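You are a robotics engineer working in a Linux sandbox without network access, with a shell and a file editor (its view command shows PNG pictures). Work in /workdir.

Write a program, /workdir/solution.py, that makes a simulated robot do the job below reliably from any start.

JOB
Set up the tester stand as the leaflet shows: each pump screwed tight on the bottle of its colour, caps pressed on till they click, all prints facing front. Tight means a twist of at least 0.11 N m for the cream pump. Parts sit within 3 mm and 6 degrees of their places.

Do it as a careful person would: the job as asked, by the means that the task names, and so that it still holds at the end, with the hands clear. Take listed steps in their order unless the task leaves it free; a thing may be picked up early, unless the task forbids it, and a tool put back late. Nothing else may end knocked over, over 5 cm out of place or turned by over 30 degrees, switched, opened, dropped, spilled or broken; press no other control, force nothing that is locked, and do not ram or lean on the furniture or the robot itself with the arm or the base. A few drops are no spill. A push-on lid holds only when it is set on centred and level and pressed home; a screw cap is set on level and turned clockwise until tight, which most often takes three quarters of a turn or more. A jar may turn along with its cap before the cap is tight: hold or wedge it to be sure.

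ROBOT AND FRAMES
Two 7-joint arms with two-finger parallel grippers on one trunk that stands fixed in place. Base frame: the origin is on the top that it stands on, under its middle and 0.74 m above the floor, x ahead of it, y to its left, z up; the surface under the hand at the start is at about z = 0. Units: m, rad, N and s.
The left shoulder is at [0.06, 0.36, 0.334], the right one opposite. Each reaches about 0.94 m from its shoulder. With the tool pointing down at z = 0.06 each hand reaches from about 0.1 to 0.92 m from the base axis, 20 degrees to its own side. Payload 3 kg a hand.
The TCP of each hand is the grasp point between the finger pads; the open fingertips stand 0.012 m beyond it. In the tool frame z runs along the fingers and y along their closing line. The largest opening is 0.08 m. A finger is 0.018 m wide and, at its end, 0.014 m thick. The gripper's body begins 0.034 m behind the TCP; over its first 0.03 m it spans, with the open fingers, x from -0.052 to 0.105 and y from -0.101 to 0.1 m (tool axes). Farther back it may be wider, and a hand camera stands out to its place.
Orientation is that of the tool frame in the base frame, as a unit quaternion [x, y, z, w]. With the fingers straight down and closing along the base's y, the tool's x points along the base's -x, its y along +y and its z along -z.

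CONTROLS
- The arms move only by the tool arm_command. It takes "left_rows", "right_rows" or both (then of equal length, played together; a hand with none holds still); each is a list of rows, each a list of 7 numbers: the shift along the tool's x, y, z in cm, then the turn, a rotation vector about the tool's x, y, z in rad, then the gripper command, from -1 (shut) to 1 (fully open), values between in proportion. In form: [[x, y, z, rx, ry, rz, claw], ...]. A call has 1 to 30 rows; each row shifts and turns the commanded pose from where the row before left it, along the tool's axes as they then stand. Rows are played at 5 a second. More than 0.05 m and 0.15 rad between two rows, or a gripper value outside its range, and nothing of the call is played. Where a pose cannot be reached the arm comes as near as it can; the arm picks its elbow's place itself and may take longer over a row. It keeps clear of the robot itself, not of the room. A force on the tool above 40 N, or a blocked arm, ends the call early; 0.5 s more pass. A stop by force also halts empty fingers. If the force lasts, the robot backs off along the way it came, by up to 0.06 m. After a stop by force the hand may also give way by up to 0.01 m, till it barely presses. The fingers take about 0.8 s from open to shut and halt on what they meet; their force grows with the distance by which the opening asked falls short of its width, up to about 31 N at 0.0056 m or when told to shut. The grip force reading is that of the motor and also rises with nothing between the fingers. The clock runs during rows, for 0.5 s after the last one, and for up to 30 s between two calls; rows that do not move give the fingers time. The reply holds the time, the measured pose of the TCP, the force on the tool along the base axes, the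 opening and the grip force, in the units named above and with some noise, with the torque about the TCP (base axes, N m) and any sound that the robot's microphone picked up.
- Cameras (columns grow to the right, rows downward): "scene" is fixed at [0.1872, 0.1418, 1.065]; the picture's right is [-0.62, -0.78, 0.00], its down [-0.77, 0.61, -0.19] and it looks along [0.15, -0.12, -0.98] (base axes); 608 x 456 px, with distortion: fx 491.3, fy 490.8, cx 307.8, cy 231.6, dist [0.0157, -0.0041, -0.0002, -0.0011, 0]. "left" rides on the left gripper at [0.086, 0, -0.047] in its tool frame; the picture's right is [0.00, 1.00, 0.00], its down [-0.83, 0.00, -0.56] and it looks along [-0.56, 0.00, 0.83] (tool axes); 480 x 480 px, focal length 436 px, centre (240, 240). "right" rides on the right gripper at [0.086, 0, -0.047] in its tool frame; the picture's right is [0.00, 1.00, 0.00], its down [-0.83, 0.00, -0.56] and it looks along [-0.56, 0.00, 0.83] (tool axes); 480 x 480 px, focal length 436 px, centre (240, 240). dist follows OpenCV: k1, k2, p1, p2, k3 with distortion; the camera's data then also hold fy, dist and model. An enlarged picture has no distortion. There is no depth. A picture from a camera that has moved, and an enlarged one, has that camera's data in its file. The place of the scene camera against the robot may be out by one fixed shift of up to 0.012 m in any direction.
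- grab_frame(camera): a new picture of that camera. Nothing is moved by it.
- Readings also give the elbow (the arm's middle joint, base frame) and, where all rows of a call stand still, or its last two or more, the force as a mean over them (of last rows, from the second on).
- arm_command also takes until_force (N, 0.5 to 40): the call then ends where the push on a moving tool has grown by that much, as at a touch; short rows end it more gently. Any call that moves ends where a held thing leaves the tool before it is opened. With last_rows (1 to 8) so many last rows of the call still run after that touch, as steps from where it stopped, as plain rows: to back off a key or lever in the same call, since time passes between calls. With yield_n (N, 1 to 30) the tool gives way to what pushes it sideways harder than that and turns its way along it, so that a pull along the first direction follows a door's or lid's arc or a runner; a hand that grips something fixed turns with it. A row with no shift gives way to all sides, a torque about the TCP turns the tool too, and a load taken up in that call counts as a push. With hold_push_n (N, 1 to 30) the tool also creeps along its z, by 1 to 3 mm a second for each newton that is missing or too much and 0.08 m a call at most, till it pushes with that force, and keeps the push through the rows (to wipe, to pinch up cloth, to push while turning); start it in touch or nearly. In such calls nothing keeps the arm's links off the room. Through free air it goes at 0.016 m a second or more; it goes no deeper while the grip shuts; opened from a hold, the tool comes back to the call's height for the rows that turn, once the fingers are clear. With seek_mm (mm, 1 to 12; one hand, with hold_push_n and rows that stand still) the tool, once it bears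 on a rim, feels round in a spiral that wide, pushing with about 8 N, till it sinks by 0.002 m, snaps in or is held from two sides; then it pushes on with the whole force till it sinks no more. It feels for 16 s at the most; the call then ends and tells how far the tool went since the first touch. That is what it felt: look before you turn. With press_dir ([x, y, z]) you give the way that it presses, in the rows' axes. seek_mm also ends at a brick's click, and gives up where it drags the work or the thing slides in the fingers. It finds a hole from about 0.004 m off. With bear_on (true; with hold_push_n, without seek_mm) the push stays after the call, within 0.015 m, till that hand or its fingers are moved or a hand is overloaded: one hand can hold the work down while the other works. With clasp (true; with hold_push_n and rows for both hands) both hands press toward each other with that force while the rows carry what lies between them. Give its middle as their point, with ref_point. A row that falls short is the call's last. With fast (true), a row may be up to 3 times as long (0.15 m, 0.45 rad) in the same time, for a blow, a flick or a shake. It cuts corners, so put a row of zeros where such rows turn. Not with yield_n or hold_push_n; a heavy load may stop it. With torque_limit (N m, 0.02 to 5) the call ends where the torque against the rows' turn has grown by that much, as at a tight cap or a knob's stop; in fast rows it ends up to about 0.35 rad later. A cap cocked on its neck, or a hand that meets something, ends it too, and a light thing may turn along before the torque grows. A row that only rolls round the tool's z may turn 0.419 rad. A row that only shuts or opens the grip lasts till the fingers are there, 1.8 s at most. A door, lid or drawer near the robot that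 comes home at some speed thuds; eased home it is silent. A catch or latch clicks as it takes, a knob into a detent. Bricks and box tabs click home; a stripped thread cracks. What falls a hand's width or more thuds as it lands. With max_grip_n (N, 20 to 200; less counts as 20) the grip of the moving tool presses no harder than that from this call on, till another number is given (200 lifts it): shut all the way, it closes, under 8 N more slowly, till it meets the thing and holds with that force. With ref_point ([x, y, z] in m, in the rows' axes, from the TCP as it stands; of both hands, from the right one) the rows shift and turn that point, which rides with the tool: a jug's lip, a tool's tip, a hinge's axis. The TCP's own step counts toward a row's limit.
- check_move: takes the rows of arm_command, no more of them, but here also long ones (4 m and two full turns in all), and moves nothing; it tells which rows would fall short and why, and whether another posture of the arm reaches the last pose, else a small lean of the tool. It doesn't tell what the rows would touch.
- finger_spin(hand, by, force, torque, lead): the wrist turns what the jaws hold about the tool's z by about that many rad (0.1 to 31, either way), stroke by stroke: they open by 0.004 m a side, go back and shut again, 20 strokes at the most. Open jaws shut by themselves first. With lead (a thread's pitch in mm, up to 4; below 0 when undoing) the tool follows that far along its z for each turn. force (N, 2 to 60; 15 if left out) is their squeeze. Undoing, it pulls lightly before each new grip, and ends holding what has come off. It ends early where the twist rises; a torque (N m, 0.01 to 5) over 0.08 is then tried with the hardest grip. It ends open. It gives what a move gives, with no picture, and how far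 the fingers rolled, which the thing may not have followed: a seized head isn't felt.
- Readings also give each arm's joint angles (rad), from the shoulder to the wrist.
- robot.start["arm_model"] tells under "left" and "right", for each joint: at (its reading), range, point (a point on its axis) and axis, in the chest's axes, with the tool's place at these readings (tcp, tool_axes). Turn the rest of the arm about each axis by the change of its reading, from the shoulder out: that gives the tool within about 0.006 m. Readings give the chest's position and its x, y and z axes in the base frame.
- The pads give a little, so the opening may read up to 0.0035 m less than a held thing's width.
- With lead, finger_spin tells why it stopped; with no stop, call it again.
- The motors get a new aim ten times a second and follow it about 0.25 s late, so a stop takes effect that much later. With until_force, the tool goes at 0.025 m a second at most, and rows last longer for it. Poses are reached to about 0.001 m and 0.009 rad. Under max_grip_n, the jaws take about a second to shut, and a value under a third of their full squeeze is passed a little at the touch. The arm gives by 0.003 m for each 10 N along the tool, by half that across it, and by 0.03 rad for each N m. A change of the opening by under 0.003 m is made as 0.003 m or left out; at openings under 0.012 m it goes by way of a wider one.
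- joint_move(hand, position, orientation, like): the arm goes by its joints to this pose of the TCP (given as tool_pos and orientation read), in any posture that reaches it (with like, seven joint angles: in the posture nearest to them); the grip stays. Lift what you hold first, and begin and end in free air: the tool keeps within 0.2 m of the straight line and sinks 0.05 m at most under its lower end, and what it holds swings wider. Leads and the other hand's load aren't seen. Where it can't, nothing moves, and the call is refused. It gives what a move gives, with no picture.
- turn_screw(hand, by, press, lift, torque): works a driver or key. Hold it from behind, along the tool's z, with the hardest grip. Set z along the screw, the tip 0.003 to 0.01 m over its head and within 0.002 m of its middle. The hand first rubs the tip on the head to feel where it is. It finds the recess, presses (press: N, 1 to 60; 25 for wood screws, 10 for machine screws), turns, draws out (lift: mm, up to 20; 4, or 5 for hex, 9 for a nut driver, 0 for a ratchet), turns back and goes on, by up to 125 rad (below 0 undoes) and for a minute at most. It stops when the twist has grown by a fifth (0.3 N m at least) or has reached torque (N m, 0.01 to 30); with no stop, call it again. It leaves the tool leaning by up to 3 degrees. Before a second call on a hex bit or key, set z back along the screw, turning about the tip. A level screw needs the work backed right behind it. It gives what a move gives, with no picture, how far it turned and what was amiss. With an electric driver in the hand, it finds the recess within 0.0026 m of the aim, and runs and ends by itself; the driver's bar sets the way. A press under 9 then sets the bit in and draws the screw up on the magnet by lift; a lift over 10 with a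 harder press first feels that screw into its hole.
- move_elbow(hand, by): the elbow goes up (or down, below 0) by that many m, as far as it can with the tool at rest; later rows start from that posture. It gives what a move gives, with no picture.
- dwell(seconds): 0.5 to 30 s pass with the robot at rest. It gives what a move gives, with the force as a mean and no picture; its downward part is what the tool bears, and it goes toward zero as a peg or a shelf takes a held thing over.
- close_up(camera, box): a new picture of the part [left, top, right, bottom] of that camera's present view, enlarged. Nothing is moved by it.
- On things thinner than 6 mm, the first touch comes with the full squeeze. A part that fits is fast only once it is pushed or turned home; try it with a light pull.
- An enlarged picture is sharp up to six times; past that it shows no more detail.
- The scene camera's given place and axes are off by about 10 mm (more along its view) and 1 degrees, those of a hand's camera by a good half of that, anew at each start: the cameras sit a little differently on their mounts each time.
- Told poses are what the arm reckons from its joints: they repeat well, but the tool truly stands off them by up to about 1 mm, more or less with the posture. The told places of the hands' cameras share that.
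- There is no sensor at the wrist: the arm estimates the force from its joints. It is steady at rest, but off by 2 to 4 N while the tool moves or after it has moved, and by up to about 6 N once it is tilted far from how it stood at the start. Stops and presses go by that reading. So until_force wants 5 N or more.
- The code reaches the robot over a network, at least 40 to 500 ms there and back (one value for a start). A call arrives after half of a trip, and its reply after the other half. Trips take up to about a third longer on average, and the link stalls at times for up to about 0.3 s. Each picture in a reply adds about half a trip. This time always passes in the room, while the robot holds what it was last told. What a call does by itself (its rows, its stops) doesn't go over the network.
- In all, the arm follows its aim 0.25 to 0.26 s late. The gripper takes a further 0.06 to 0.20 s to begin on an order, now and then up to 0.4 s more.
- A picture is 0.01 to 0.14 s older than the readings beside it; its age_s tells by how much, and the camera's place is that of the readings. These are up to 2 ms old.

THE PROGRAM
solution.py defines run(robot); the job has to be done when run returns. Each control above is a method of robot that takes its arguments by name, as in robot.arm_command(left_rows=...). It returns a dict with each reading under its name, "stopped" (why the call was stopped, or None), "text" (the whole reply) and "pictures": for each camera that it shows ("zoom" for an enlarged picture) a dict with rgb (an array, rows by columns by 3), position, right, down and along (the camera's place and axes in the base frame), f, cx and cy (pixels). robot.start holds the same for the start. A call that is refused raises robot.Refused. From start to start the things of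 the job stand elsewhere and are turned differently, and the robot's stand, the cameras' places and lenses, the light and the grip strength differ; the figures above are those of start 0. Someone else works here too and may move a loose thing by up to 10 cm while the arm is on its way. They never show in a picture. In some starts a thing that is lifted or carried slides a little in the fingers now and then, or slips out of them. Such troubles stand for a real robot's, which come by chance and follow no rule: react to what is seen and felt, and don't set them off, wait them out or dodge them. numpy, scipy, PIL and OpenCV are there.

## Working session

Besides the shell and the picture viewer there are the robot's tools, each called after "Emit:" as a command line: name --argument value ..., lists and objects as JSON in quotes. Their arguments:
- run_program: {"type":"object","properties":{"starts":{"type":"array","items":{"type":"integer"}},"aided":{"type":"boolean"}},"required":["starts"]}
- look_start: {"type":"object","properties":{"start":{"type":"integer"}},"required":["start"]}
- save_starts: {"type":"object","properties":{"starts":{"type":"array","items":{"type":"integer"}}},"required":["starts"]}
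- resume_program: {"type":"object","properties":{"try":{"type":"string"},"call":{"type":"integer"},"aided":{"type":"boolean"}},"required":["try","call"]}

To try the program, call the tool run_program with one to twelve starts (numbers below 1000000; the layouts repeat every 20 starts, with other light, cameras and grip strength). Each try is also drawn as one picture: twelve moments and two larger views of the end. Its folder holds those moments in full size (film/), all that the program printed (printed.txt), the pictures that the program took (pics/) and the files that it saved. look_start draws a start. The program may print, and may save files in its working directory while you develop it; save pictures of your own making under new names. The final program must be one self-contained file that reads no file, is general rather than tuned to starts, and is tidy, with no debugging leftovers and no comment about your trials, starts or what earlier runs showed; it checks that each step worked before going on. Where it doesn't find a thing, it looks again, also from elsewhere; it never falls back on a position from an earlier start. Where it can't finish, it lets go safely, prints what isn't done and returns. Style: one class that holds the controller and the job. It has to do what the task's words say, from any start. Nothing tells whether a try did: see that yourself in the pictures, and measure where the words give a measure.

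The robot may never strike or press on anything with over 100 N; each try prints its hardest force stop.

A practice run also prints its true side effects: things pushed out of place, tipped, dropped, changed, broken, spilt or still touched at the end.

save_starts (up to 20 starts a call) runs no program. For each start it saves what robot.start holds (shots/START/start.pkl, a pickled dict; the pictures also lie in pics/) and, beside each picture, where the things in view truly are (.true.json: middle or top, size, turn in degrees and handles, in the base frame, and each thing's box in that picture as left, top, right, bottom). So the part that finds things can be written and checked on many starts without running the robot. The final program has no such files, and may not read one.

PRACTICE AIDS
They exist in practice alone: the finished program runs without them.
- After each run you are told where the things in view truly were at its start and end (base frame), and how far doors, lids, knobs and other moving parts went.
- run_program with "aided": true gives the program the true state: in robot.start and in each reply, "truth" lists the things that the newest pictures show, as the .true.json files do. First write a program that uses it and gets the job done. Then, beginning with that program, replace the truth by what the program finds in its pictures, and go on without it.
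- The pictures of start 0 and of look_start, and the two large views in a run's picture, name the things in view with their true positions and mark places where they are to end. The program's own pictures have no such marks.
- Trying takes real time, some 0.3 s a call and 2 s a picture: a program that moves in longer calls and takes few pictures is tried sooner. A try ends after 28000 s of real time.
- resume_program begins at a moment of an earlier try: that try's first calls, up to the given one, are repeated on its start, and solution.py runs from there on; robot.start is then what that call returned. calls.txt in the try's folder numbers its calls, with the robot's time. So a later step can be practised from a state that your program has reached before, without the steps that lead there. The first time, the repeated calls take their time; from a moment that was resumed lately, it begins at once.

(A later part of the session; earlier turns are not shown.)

```bash
cd /workdir; ls; cat build.sh; wc -l src/*; cat src/10_head.py src/20_robot.py
```

```text
__pycache__
base_dev.py
build.sh
col.py
dev.py
ev.py
fit0.npy
fitstand.py
ih.py
kin_dev.py
ld.py
lg.py
meas.py
mont.py
o1.txt
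o2.txt
pics
pv.py
r_full.py
r_shelf.py
r_survey.py
room.py
runs
rv.py
shots
shp.py
shp1.py
shp2.py
shp3.py
solution.py
src
start0
survey.py
t.py
t1.py
t10.py
t11.py
t12.py
t13.py
t2.py
t3.py
t4.py
t5.py
t6.py
t7.py
t8.py
t9.py
t_models.py
tk.py
vis.py
x1.py
x2.py
xh.py
#!/bin/bash
# build.sh [dev tail]
cd /workdir; cat src/[1-8]*.py > solution.py
if [ -n "$1" ]; then cat "$@" >> solution.py; else cat src/90_run.py >> solution.py; fi
python -m py_compile solution.py
  248 src/10_head.py
  391 src/20_robot.py
  509 src/30_vision.py
  465 src/40_job.py
 1613 total
"""Sets up the hand-cream tester stand in the order of its leaflet.

Every part is found in the hand cameras by fitting a model of its shape, and is
measured again in the fingers before it is set in. Poses are 4 x 4 matrices in
the base frame. A part's own frame has its origin under its middle, z up and
its print toward -y; the stand's frame has y toward the wall.
"""
from contextlib import contextmanager, suppress
from functools import partial
from itertools import islice, product
from types import SimpleNamespace as Record

import cv2
import numpy as np
from scipy.sparse.csgraph import dijkstra
from scipy.spatial.distance import cdist
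from scipy.spatial.transform import Rotation

HANDS = ("left", "right")
COLOURS = ("green", "pink", "orange")  # from the left, as the leaflet shows them
MM = 0.001
DEGREE = np.pi / 180


def frame(place=(0, 0, 0), turn=(0, 0, 0)):
    """A pose from a place and a rotation vector."""
    pose = np.eye(4)
    pose[:3, :3] = Rotation.from_rotvec(turn).as_matrix()
    pose[:3, 3] = place
    return pose


def shift(x=0.0, y=0.0, z=0.0):
    return frame((x, y, z))


def spin(x=0.0, y=0.0, z=0.0):
    return frame(turn=(x, y, z))


def inverse(pose):
    return np.linalg.inv(pose)


def apply(pose, points):
    return points @ np.swapaxes(pose[..., :3, :3], -1, -2) + pose[..., None, :3, 3]


def turn_of(pose):
    return Rotation.from_matrix(pose[..., :3, :3]).as_rotvec()


def yaw_of(pose):
    return np.arctan2(pose[1, 0], pose[0, 0])


def tilt_of(pose):
    return np.arccos(np.clip(pose[2, 2], -1, 1))


def length(vectors):
    return np.linalg.norm(vectors, axis=-1)


def unit(vectors):
    return vectors / (length(vectors)[..., None] + 1e-12)


def ramp(value, low, high):
    return np.clip((value - low) / (high - low), 0, 1)


def grid(xs, ys, zs, radius=0.0):
    """Balls (x, y, z, radius) on a grid; mm in, m out."""
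    return np.array([(*point, radius) for point in product(xs, ys, zs)], float) * MM


def box(half_x, half_y, low, high, x=0.0, y=0.0):
    """The two far corners of a box; mm in, m out."""
    return np.array([(x - half_x, y - half_y, low), (x + half_x, y + half_y, high)]) * MM


def rounded(corners, radius):
    """Points whose hull is the box with its edges rounded by radius (mm)."""
    ways = unit(np.array([w for w in product((0, 0.5, 1), repeat=3) if max(w) == 1]))
    middle, half = corners.mean(0), (corners[1] - corners[0]) / 2 - radius * MM
    return np.concatenate([middle + np.array(sign) * (half + ways * radius * MM)
                           for sign in product((-1, 1), repeat=3)])


def circle(radius, z, count=32):
    angle = np.linspace(0, 2 * np.pi, count, endpoint=False)
    return np.stack([radius * np.cos(angle), radius * np.sin(angle), np.full(count, z)], 1) * MM


def drum(radius, low, high, bevel=0.0):
    """Points whose hull is an upright cylinder with a bevelled top (mm)."""
    return np.concatenate([circle(radius, low), circle(radius, high - bevel),
                           circle(radius - bevel, high)])


def rim(corners):
    """The top edge of a box, as a loop of points."""
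    (x0, y0, _), (x1, y1, z) = corners
    return np.array([(x0, y0, z), (x1, y0, z), (x1, y1, z), (x0, y1, z)])


def strokes(loop, facing, step=5, closed=True):
    """Rows of (point, direction, facing) along a line of points; step in mm."""
    rows = []
    for start, end in zip(loop, np.roll(loop, -1, 0) if closed else loop[1:]):
        count = max(1, int(length(end - start) / (step * MM)))
        parts = (np.arange(count) + 1) / (count + 1)
        rows += [(start + (end - start) * part, unit(end - start), facing) for part in parts]
    return np.array(rows)


def shape(hulls, boxes, lines=(), rests=(np.eye(4),), turns=1, shades=(), patches=None):
    """A part's model: convex pieces for its outline, boxes for clearance and hiding, lines
    that show on it, the ways it can rest, how many yaws to try, boxes for what stands on it,
    and the pieces that show its colour, if not all do."""
    points = np.concatenate(patches or hulls or boxes)
    extent = np.ptp(points, axis=0)
    return Record(hulls=hulls, boxes=np.array(boxes), rests=rests, turns=turns,
                  shades=np.reshape(shades, (-1, 2, 3)), patches=patches or hulls, round=turns == 1 and bool(hulls),
                  lines=np.concatenate(lines) if lines else np.zeros((0, 3, 3)),
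                  middle=points.min(0) + extent / 2, size=length(extent), area=np.prod(np.sort(extent)[1:]))


def stand_shape():
    wells = [(x, 0, 24.5, 18.5, 27.6, 21.6, 36) for x in (-85, 0, 85)]
    wells += [(0, -54, 62, 12, 64.6, 14.6, 20), (0, 60, 102, 3.8, 106.6, 8.4, 34)]
    plate = box(135, 75, 0, 12)
    hulls, boxes, lines = [rounded(plate, 2)], [plate], []
    for x, y, in_x, in_y, out_x, out_y, top in wells:
        outer = box(out_x, out_y, 12, top, x, y)
        hulls.append(rounded(outer, 0))
        lines += [strokes(rim(outer), UP), strokes(rim(box(in_x, in_y, 12, top, x, y)), UP)]
        for side in (-1, 1):
            boxes.append(box((out_x - in_x) / 2, out_y, 0, top, x + side * (out_x + in_x) / 2, y))
            boxes.append(box(out_x, (out_y - in_y) / 2, 0, top, x, y + side * (out_y + in_y) / 2))
    return shape(hulls, boxes, lines, turns=9)


def about(axis, angles):
    """Rotation matrices about one axis."""
    angles, cross = np.asarray(angles, float)[..., None, None], np.cross(np.eye(3), axis)
    return np.eye(3) + np.sin(angles) * cross + (1 - np.cos(angles)) * (cross @ cross)


def turned(rotations, vectors):
    return np.einsum("...ij,...j->...i", rotations, vectors)


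def undone(rotations):
    return np.swapaxes(rotations, -1, -2)


def angle_about(axis, source, target):
    """The turn about an axis that takes source toward target."""
    return np.arctan2(np.cross(source, target) @ axis,
                      (source * target).sum(-1) - (source @ axis) * (target @ axis))


def two_angles(outer, inner, source, target, sign):
    """The turns about two square axes that take source to target, and whether they exist."""
    first, second = target @ outer, source @ inner
    rest = (source * source).sum(-1) - first ** 2 - second ** 2
    between = (first[..., None] * outer + second[..., None] * inner
               + (sign * np.sqrt(np.maximum(rest, 0)))[..., None] * np.cross(outer, inner))
    return angle_about(outer, between, target), angle_about(inner, source, between), rest >= 0


def pointing(yaw, pitch=0.0):
    """The tool pointing down, its camera toward yaw + 180 degrees; a pitch above 0
    swings the fingers away from the camera's side."""
    return spin(z=yaw) @ spin(y=np.pi - pitch)


UP = np.array([0.0, 0, 1])
QUARTER = np.pi / 2
RACK = [box(90, 35, 0, 8), box(84, 22, 66, 74), box(4, 22, 8, 66, -80), box(4, 22, 8, 66, 80)]
REST = [box(110, 30, 0, 8), box(106.6, 8.4, 8, 32)]
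PUMP = [drum(14, 0, 16, 0.5), drum(10, 16, 24, 1), drum(7.4, 24, 40, 1.3)]
SHAPES = {
    "stand": stand_shape(),
    "shelf": shape([], [box(303, 115, 119, 142, y=318), box(1500, 50, 0, 1500, y=470)]),
    "leaflet": shape([], [box(258, 6, 0, 315)]),
    "rest": shape([rounded(part, 0.5) for part in REST], REST, turns=9, shades=[box(100, 2, 32, 188)]),
    "rack": shape([rounded(part, 1) for part in RACK], RACK, turns=9, shades=[box(69, 14, 74, 114)]),
    "bottle": shape([rounded(box(21.9, 15.9, -0.3, 82.2), 5.2), np.vstack([drum(9.8, 82, 92), circle(9, 95)])],
                    [box(22, 16, 0, 82), box(10, 10, 82, 95)],
                    [strokes(circle(7.5, 95, 24), UP)], turns=7),
    "pump": shape(PUMP + [drum(1.9, -60.5, 0), np.vstack([drum(4, -10, 0), circle(1.9, -16)])],
                  [box(14, 14, 0, 16), box(10, 10, 16, 24), box(7.5, 7.5, 24, 40), box(2, 2, -60, 0)],
                  patches=PUMP),
    "cap": shape([drum(13.5, 0, 29, 1.3)], [box(13.5, 13.5, 0, 29)], patches=[drum(13.5, 24, 29, 1.3)]),
    "block": shape([rounded(box(60, 10, 0, 26), 1)], [box(60, 10, 0, 26)], turns=11),
    "card": shape([rounded(box(100, 2, 0, 180), 0)], [box(100, 2, 0, 180)], rests=(), turns=2),
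}
HOLDERS = {"pump": ("rack", [shift(x, 0, 0.074) for x in (-0.055, 0, 0.055)]),
           "card": ("rest", [shift(z=0.008)])}
PRINTS = {"bottle": grid(range(-14, 15, 4), [-16], range(34, 70, 4)),
          "block": grid(range(-46, 47, 2), [-10], range(9, 19, 2)),
          "card": grid(range(-90, 91, 10), [-2], range(124, 176, 10))}
LOOSE = (0.03, 0.03, 1e-6, 1e-6, 1e-6, 0.5)  # how far a fit may shift and turn a standing thing
NEAR = (0.005, 0.005, 1e-6, 1e-6, 1e-6, 0.1)
LEVEL = (0.002, 0.002, 1e-6, 1e-6, 1e-6, 1e-6)
EDGE_ERROR = 0.0003  # how far glints may move all edges of a thing in or out
MOUNT_ERROR, ARM_ERROR = np.repeat([0.007, 0.007], 3), np.repeat([0.0005, 0.001], 3)

# The hand without its fingers, as balls in the tool frame.
HAND = np.concatenate([
    grid((-9, 9), range(-95, 96, 10), [-43], 9), grid((-9, 9), range(-92, 93, 13), [-60], 12),
    grid([0], range(-80, 81, 20), [-88], 25), grid([-38], (-5, 5), (-57, -70), 16),
    grid([60], [0], [-85], 20), grid([0], [0], (-135, -175), 50),
    grid([0], (-78, 72), [-135], 28), grid([92], [0], [-64], 32)])
POLE = np.concatenate([
    grid((-85, -40, 0, 45), [0], [100], 55), grid([0], [0], [35], 70),
    np.linspace((-0.008, 0, 0.1, 0.04), (-0.19, 0, 1.0, 0.04), 18)])
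CAMERA_PLACE, CAMERA_PITCH = np.array([0.086, 0, -0.047]), 34 * DEGREE
OPEN = 0.08


def handling(grips, widths, pitches, clear, hover, rests_at=0):
    """How a kind of part is handled (mm, degrees): its grips as (x, height, yaw), its widths
    along x and y, how the hand may lean, how far it must be lifted, the height over its
    seat at which it is last measured, and how far over its seat it first comes to rest."""
    return Record(grips=grips, widths=np.array(widths) * MM, pitches=pitches, clear=clear * MM,
                  hover=hover * MM, rests_at=rests_at * MM)


HANDLING = {
    "bottle": handling([(0, 72, yaw) for yaw in (0, 90, 180, 270)], (44, 32), (0, 15, 30, 45, 60), 55, 30),
    "pump": handling([(0, 14.5, 0)], (28, 28), (0, 15, 25, 35, 45), 90, 80, 8),
    "cap": handling([(0, 20, 0)], (27, 27), (0, 15, 30, 45), 50, 30, 1.8),
    "block": handling([(x, 26, yaw) for x in (-42.5, 42.5, 0) for yaw in (0, 180)], (120, 20),
                      (0, 15, 30, 45), 75, 14),
    "card": handling([(x, 170, yaw) for x in (0, -30, 30, -55, 55, -80, 80) for yaw in (0, 180)], (200, 4),
                     (0, 15), 55, 30),
}
HIGH = 0.135  # a lift that clears all that stands on the table but the card
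IN_HAND = (0.004, 0.001, 0.004, 0.004, 0.08, 0.004)  # how a held part may slide, in the tool's axes
# The finished bottles leave the hand no room over the price slot, so the block goes in
# leaning on its front edge and tips back when it is let go.
BLOCK_LEAN = shift(y=-0.0082) @ spin(x=20 * DEGREE) @ shift(y=0.01)
PITCH_OF_THREAD, TWIST, STROKE = 3.0, 0.18, 2.3  # mm, N m, rad
TRIES = 5


class Setback(Exception):
    """A step did not work out; it may be tried again."""


class NoWay(Setback):
    """No plan was found; nothing has moved."""


class TesterStandJob:
    """The controller of both arms and the job."""

    def __init__(self, robot):
        self.robot = robot
        self.readings = robot.start
        self.arms = {hand: self.model_arm(hand) for hand in HANDS}
        self.mount = {camera: np.eye(4) for camera in (*HANDS, "scene")}
        self.table_colour = {}
        self.random = np.random.default_rng(1)
        self.things = {}
        for kind, colour in (("stand", "slate"), ("shelf", None), ("leaflet", None), ("rack", "wood"),
                             ("rest", "wood"), ("card", "teal"), ("block", "yellow")):
            self.add_thing(kind, kind, colour)
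        for colour in COLOURS:
            self.add_thing(f"{colour} bottle", "bottle", colour)
            self.add_thing(f"{colour} pump", "pump", colour)
        for number in (1, 2, 3):
            self.add_thing(f"cap {number}", "cap", "white")
        self.stand = self.things["stand"]
        self.active, self.clicked = None, False
        self.floor = 0.19  # the arms keep above the tallest part till the table is surveyed

    def add_thing(self, name, kind, colour):
        self.things[name] = Record(name=name, kind=kind, colour=colour, shape=SHAPES[kind],
                                   pose=None, placed=False, lost=False, front=0.0)

    # The arms' geometry

    def model_arm(self, hand):
        """An arm's joints at the start, and balls round its links with 15 mm to spare."""
        start = self.robot.start
        model = start["arm_model"][hand]
        chest = shift(*start["chest position"])
        points, axes = apply(chest, np.array(model["point"])), unit(np.array(model["axis"]))
        tool = chest @ frame(model["tcp"], turn_of(np.array(model["tool_axes"]).T))
        shoulder, _, upper, elbow, wrist, _, flange = points
        back, up = unit(axes[4] * (axes[4] @ (elbow - wrist))), -tool[:3, 2]
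        bulge = unit(np.cross(up, flange - wrist)) * -np.sign(shoulder[1])
        balls = [(0, shoulder * [1, 1, z], 0.072) for z in (0.25, 0.45, 0.68)]
        balls += [(0, shoulder * [1, 1, 0] - [back_by, 0, -0.01], 0.09) for back_by in (0.015, 0.07)]
        balls += [(1, shoulder + axes[1] * side, 0.07) for side in (-0.06, 0.06)]
        balls += [(2, shoulder + (upper - shoulder) * part, 0.062) for part in (0.3, 0.55, 0.8)]
        balls += [(3, elbow + axes[3] * side, 0.062) for side in (-0.055, 0.055)]
        balls += [(4, wrist + back * way, 0.062) for way in (0.3, 0.23)]
        balls += [(5, wrist + back * way + bulge * out, 0.045)
                  for way, out in ((0.17, 0.04), (0.115, 0.07), (0.06, 0.08), (0, 0.08))]
        balls += [(6, wrist + bulge * 0.01, 0.058)]
        balls += [(6, flange + up * way, 0.05) for way in (0.1, 0.145)]
        return Record(hand=hand, zero=np.array(model["at"]), limits=np.array(model["range"]),
                      points=points, axes=axes, tool=tool, base=shoulder * [1, 1, 0],
                      links=np.array([ball[0] for ball in balls]),
                      centres=np.array([ball[1] for ball in balls]),
                      radii=np.array([ball[2] for ball in balls]) + 0.015,
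                      opening=OPEN, load=None, grasp=None, firm_grasp=None, held_width=0.0, park=None,
< truncated lines 379-427 >
...+ out), zs, radius) for xs, out, zs, radius in (
            ((-3, 3), 6, (6, -2), 6), ([0], 9.5, [-12], 9.5), ((0,), 14, [-25], 13))] + [HAND]
        for low, high in load.shape.boxes / MM if load else ():
            radius = max(6, min(high - low) / 2)
            balls = grid(*(np.linspace(a + radius * 0.7, b - radius * 0.7, int((b - a) / radius / 2.5) + 2)
                           for a, b in zip(low, high)), radius)
            parts.append(np.column_stack([apply(inverse(grasp), balls[:, :3]), balls[:, 3]]))
        return np.concatenate(parts)

    def arm_balls(self, arm, postures, carried):
        """Centres and radii of an arm's balls and of those that its tool carries."""
        links = self.link_poses(arm, postures)
        own = links[..., arm.links, :, :]
        centres = np.concatenate([turned(own[..., :3, :3], arm.centres) + own[..., :3, 3],
                                  apply(links[..., 7, :, :] @ arm.tool, carried[:, :3])], -2)
        return centres, np.append(arm.radii, carried[:, 3])

    def carried_by(self, arm):
        return self.hand_balls(self.width(arm), arm.load, arm.grasp)

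    def other(self, arm):
        return self.arms[HANDS[1 - HANDS.index(arm.hand)]]

    # Clearance

    def room_gaps(self, centres, radii, skip=(), floor=-1.0, within=0.06):
        """How far each ball stays off the things and above a floor; at most within."""
        points = centres.reshape(-1, 3)
        radii = np.broadcast_to(radii, centres.shape[:-1]).ravel()
        gaps = np.minimum(points[:, 2] - radii - floor, within)
        held = [arm.load for arm in self.arms.values()]
        for thing in self.things.values():
            if thing.pose is None or any(thing is spared for spared in (*skip, *held)):
                continue
            local, boxes = (points - thing.pose[:3, 3]) @ thing.pose[:3, :3], thing.shape.boxes
            if thing.shape.round:
                local = np.column_stack([length(local[:, :2]), 0 * radii, local[:, 2]])
            outside = np.maximum(boxes[:, 0].min(0) - local, local - boxes[:, 1].max(0)).max(1)
            near = np.flatnonzero(outside - radii < within)
            local = local[near, None]
            apart = length(np.maximum(np.maximum(boxes[:, 0] - local, local - boxes[:, 1]), 0))
            gaps[near] = np.minimum(gaps[near], apart.min(1, initial=1) - radii[near])
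        return gaps.reshape(centres.shape[:-1])

    def hand_gaps(self, poses, carried, skip=()):
        return self.room_gaps(apply(poses, carried[:, :3]), carried[:, 3], skip, self.floor)

    def clearance(self, arm, postures, carried, skip=(), partner=None):
        """The least gap of each posture to the room and the robot. partner is the other
        arm's posture, if not its present one."""
        other = self.other(arm)
        centres, radii = self.arm_balls(arm, postures, carried)
        links = np.append(arm.links, np.full(len(carried), 7))
        moving, outer, inner = links >= 2, links >= 6, links <= 2
        moved = centres[:, moving]
        gaps = self.room_gaps(moved, radii[moving], skip, self.floor).min(1)
        fixed, sizes = self.arm_balls(other, self.posture(other) if partner is None else partner,
                                      self.carried_by(other))
        fixed = np.vstack([fixed, POLE[:, :3], self.robot.start["pictures"]["scene"]["position"]])
        sizes = np.concatenate([sizes, POLE[:, 3], [0.06]])
        points = moved.reshape(-1, 3)
        near = (np.maximum(points.min(0) - fixed, fixed - points.max(0)).max(1) - sizes) < 0.13
        apart = (cdist(points, fixed[near]) - sizes[near]).min(1, initial=1)
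        gaps = np.minimum(gaps, (apart.reshape(len(postures), -1) - radii[moving]).min(1))
        for first, second, spare in ((outer, inner, 0.01), (links == 7, (links == 4) | (links == 3), 0.0)):
            apart = length(centres[:, first, None] - centres[:, None, second])
            gaps = np.minimum(gaps, (apart - radii[first, None] - radii[second]).min((1, 2)) + spare)
        return gaps

    # Readings and plain moves

    def call(self, control, **arguments):
        reply = getattr(self.robot, control)(**arguments)
        if "left_tool_pos" in reply:
            self.readings = reply
        self.clicked |= bool(reply.get("heard"))
        for arm in self.arms.values():
            if arm.load:
                arm.load.pose = self.tool(arm) @ inverse(arm.grasp)
        return reply

    def tool(self, arm):
        return frame(self.readings[f"{arm.hand}_tool_pos"],
                     Rotation.from_quat(self.readings[f"{arm.hand}_orientation"]).as_rotvec())

    def posture(self, arm):
        return np.array(self.readings[f"{arm.hand}_joint angles"])

    def width(self, arm):
        return self.readings[f"{arm.hand}_gripper_width"]

    def play(self, arm, steps, **options):
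        """Plays rows of a shift (m) and a turn, in the tool's axes."""
        claw = float(np.clip(2 * arm.opening / OPEN - 1, -1, 1))
        rows = [[*map(float, np.multiply(step, [100] * 3 + [1] * 3)), claw] for step in steps]
        for first in range(0, len(rows), 30):
            reply = self.call("arm_command", **{f"{arm.hand}_rows": rows[first:first + 30]}, **options)
            if reply["stopped"]:
                break
        return reply

    def steps_to(self, arm, pose, stride):
        start = self.tool(arm)
        way, turn = pose[:3, 3] - start[:3, 3], turn_of(inverse(start) @ pose)
        count = int(max(length(way) / stride, length(turn) / 0.12)) + 1
        return [np.append(way @ (start @ spin(*turn * index / count))[:3, :3], turn) / count
                for index in range(count)]

    def glide(self, arm, pose, stride=0.02, touch=None):
        """Moves the tool in a straight line; with touch, till it meets that force.
        Tells whether it was stopped."""
        options = {"until_force": touch} if touch else {}
        return bool(self.play(arm, self.steps_to(arm, pose, stride) + [np.zeros(6)], **options)["stopped"])

    def settle(self, arm, pose, point=np.zeros(3)):
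        """Moves to a pose close by, till a point of the tool frame is right where it belongs."""
        for _ in range(3):
            if length(apply(pose, point[None]) - apply(self.tool(arm), point[None]))[0] < 0.0006:
                break
            self.glide(arm, pose)

    def set_fingers(self, arm, opening):
        arm.opening = opening
        self.play(arm, [np.zeros(6)])

    def rise(self, arm, height):
        self.glide(arm, shift(z=height) @ self.tool(arm))

    # Planning

    def strain(self, arm, postures):
        """How awkward postures are: near their limits, twisted, far from the present one,
        or like one that led to trouble."""
        room = np.minimum(postures - arm.limits[:, 0], arm.limits[:, 1] - postures)
        return (1.5 * np.exp(-room / 0.15).sum(-1) + 0.25 * postures[:, 2] ** 2 + 0.15 * postures[:, 4] ** 2
                + 0.15 * abs(postures - self.posture(arm)) @ [1, 1, 1, 1, 1, 1, 0.4]
                + sum(4 * np.exp(-length(postures - other) ** 2) for other in arm.shunned))

    def best_posture(self, arm, poses, carried, skip=(), partner=None, extra=None):
        """The least awkward posture at the first pose from which the arm follows the others
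        clear of everything, as (cost, posture). extra adds to the cost of postures."""
        tracks = []
        for pose in poses:
            postures = self.postures_for(arm, pose)
            if not len(postures):
                return None
            if tracks:
                apart = cdist(tracks[-1], postures)
                keep = apart.min(1) < 0.65
                tracks = [track[keep] for track in tracks]
                postures = postures[apart.argmin(1)[keep]]
            tracks.append(postures)
        costs = np.mean([self.strain(arm, track) for track in tracks], 0)
        costs = costs + (extra(tracks[0]) if extra else 0)
        order = np.argsort(costs)
        for batch in (order[:16:2], order[16::4][:24]):
            if not len(batch):
                break
            gaps = self.clearance(arm, tracks[0][batch], carried, skip, partner)
            fits = gaps > 0.008
            total = costs[batch] + 30 * np.maximum(0.03 - gaps, 0)
            for track in tracks[1:]:
                gaps = self.clearance(arm, track[batch], self.hand_balls(OPEN)[-5:-1], skip, partner)
                fits &= gaps > 0.002
                total += 30 * np.maximum(0.02 - gaps, 0)
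            if fits.any():
                best = np.where(fits, total, np.inf).argmin()
                return total[best], tracks[0][batch[best]]
        return None

    def leg_is_clear(self, arm, start, goal, carried, margins, margin, lean):
        """Whether a move by the joints keeps its margin, which tapers to what its ends have."""
        travel = abs(goal - start) @ [0.6, 0.6, 0.4, 0.5, 0.25, 0.3, 0.15]
        parts = np.linspace(0, 1, int(travel / 0.03) + 3)
        postures = start + parts[:, None] * (goal - start)
        if arm.load and ((self.tool_at(arm, postures) @ inverse(arm.grasp))[:, 2, 2] < lean).any():
            return False
        need = np.minimum(margin, np.minimum(margins[0] + 3 * margin * parts * travel,
                                             margins[1] + 3 * margin * (1 - parts) * travel)) - 0.003
        return all((self.clearance(arm, postures[some], carried) >= need[some]).all()
                   for some in (slice(1, None, 3), slice(0, None, 3), slice(2, None, 3)))

    def waypoints(self, arm, start, goal, scatter):
        """Postures worth passing through between two others."""
        found = arm.visited[-12:]
        for end in (start, goal):
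            pose = self.tool_at(arm, end)
            inward = unit((arm.base - pose[:3, 3]) * [1, 1, 0])
            for up, back in ((0.07, 0), (0.16, 0), (0.1, 0.12), (0.1, -0.12), (0.28, 0)):
                postures = self.postures_for(arm, shift(*up * UP + back * inward) @ pose)
                if len(postures):
                    found.append(postures[length(postures - end).argmin()])
        for part in (0, 0.3, 0.5, 0.7, 1):
            blend = start + part * (goal - start)
            for shoulder, elbow in ((-0.3, 2.2), (-0.7, 2.4), (-1.2, 2.3), (0.0, 1.7)):
                found.append(np.array([blend[0] + blend[2], shoulder, 0, elbow,
                                       0, np.pi - elbow - shoulder, blend[6]]))
        found = np.array(found)
        strays = found[self.random.integers(len(found), size=scatter)]
        found = np.vstack([found, strays + self.random.normal(0, 0.45, strays.shape)])
        return np.clip(found, arm.limits[:, 0] + 0.12, arm.limits[:, 1] - 0.12)

    def route(self, arm, goal):
        """Postures that lead to the goal clear of everything; legs are checked as needed."""
        start, carried = self.posture(arm), self.carried_by(arm)
        ends = np.array([start, goal])
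        lean = (self.tool_at(arm, ends) @ inverse(arm.grasp))[:, 2, 2].min() - 0.25 if arm.load else -1
        if self.leg_is_clear(arm, start, goal, carried, self.clearance(arm, ends, carried), 0.025, lean):
            return [goal]
        for scatter, margin in ((0, 0.025), (60, 0.025), (60, 0.014), (200, 0.008)):
            nodes = np.vstack([ends, self.waypoints(arm, start, goal, scatter)])
            margins = self.clearance(arm, nodes, carried)
            keep = (margins > min(0.8 * margin, *margins[:2])) | (np.arange(len(nodes)) < 2)
            nodes, margins = nodes[keep], margins[keep]
            costs, clear = cdist(nodes, nodes) + 0.5, set()
            for _ in range(150):
                before = dijkstra(costs, indices=1, return_predecessors=True)[1]
                path = [0]
                while path[-1] > -1 and path[-1] != 1:
                    path.append(before[path[-1]])
                if path[-1] != 1:
                    break
                for leg in zip(path, path[1:]):
                    if leg in clear or self.leg_is_clear(arm, *nodes[list(leg)], carried,
                                                         margins[list(leg)], margin, lean):
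                        clear.add(leg)
                    else:
                        costs[leg] = costs[leg[::-1]] = 0
                        break
                else:
                    return list(nodes[path[1:]])
        arm.shunned.append(goal)
        raise NoWay(f"the {arm.hand} arm finds no clear way")

    def swing(self, arm, goal, depth=0):
        """One leg of a route, in pieces that stay near a straight line."""
        start = self.posture(arm)
        poses = self.tool_at(arm, np.linspace(start, goal, 9))
        places = poses[:, :3, 3]
        straight = (length(places - np.linspace(places[0], places[-1], 9)).max() < 0.15
                    and places[:, 2].min() > min(places[[0, -1], 2]) - 0.035)
        if straight or depth > 2:
            try:
                reply = self.call("joint_move", hand=arm.hand, position=places[-1].tolist(),
                                  orientation=Rotation.from_matrix(poses[-1, :3, :3]).as_quat().tolist(),
                                  like=goal.tolist())
                if reply["stopped"]:
                    raise Setback(f"the {arm.hand} arm was stopped on its way: {reply['stopped']}")
                return
            except self.robot.Refused as refusal:
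                if depth > 1:
                    raise Setback(f"the {arm.hand} arm's move was refused: {refusal}") from None
        self.swing(arm, (start + goal) / 2, depth + 1)
        self.swing(arm, goal, depth + 1)

    def travel(self, arm, goal):
        for posture in self.route(arm, goal) if abs(goal - self.posture(arm)).max() > 0.02 else ():
            arm.above = None
            arm.visited.append(self.posture(arm))
            self.swing(arm, posture)
        arm.above = self.tool(arm)

    def parking(self, arm):
        """A posture out of the other arm's way: swung out to its own side, or else folded."""
        if arm.park is None:
            postures = np.array([(swing, shoulder, 0, elbow, 0, np.pi - elbow - shoulder, 0)
                                 for swing, shoulder, elbow in ((-1.6, -0.55, 2.4), (0, -1.15, 2.35),
                                                                (0.3, -1.15, 2.35), (-1.6, -1.15, 2.35))])
            gaps = self.clearance(arm, postures, self.hand_balls(OPEN), partner=postures[0])
            arm.park = postures[np.minimum(gaps, 0.045).argmax()]
        return arm.park

    def take_turn(self, arm, posture):
        """Gets the other arm out of the way and brings this one to a posture."""
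        other, self.active = self.other(arm), arm
        if not other.load and abs(self.parking(other) - self.posture(other)).max() > 0.15:
            self.travel(other, self.parking(other))
        self.travel(arm, posture)
```

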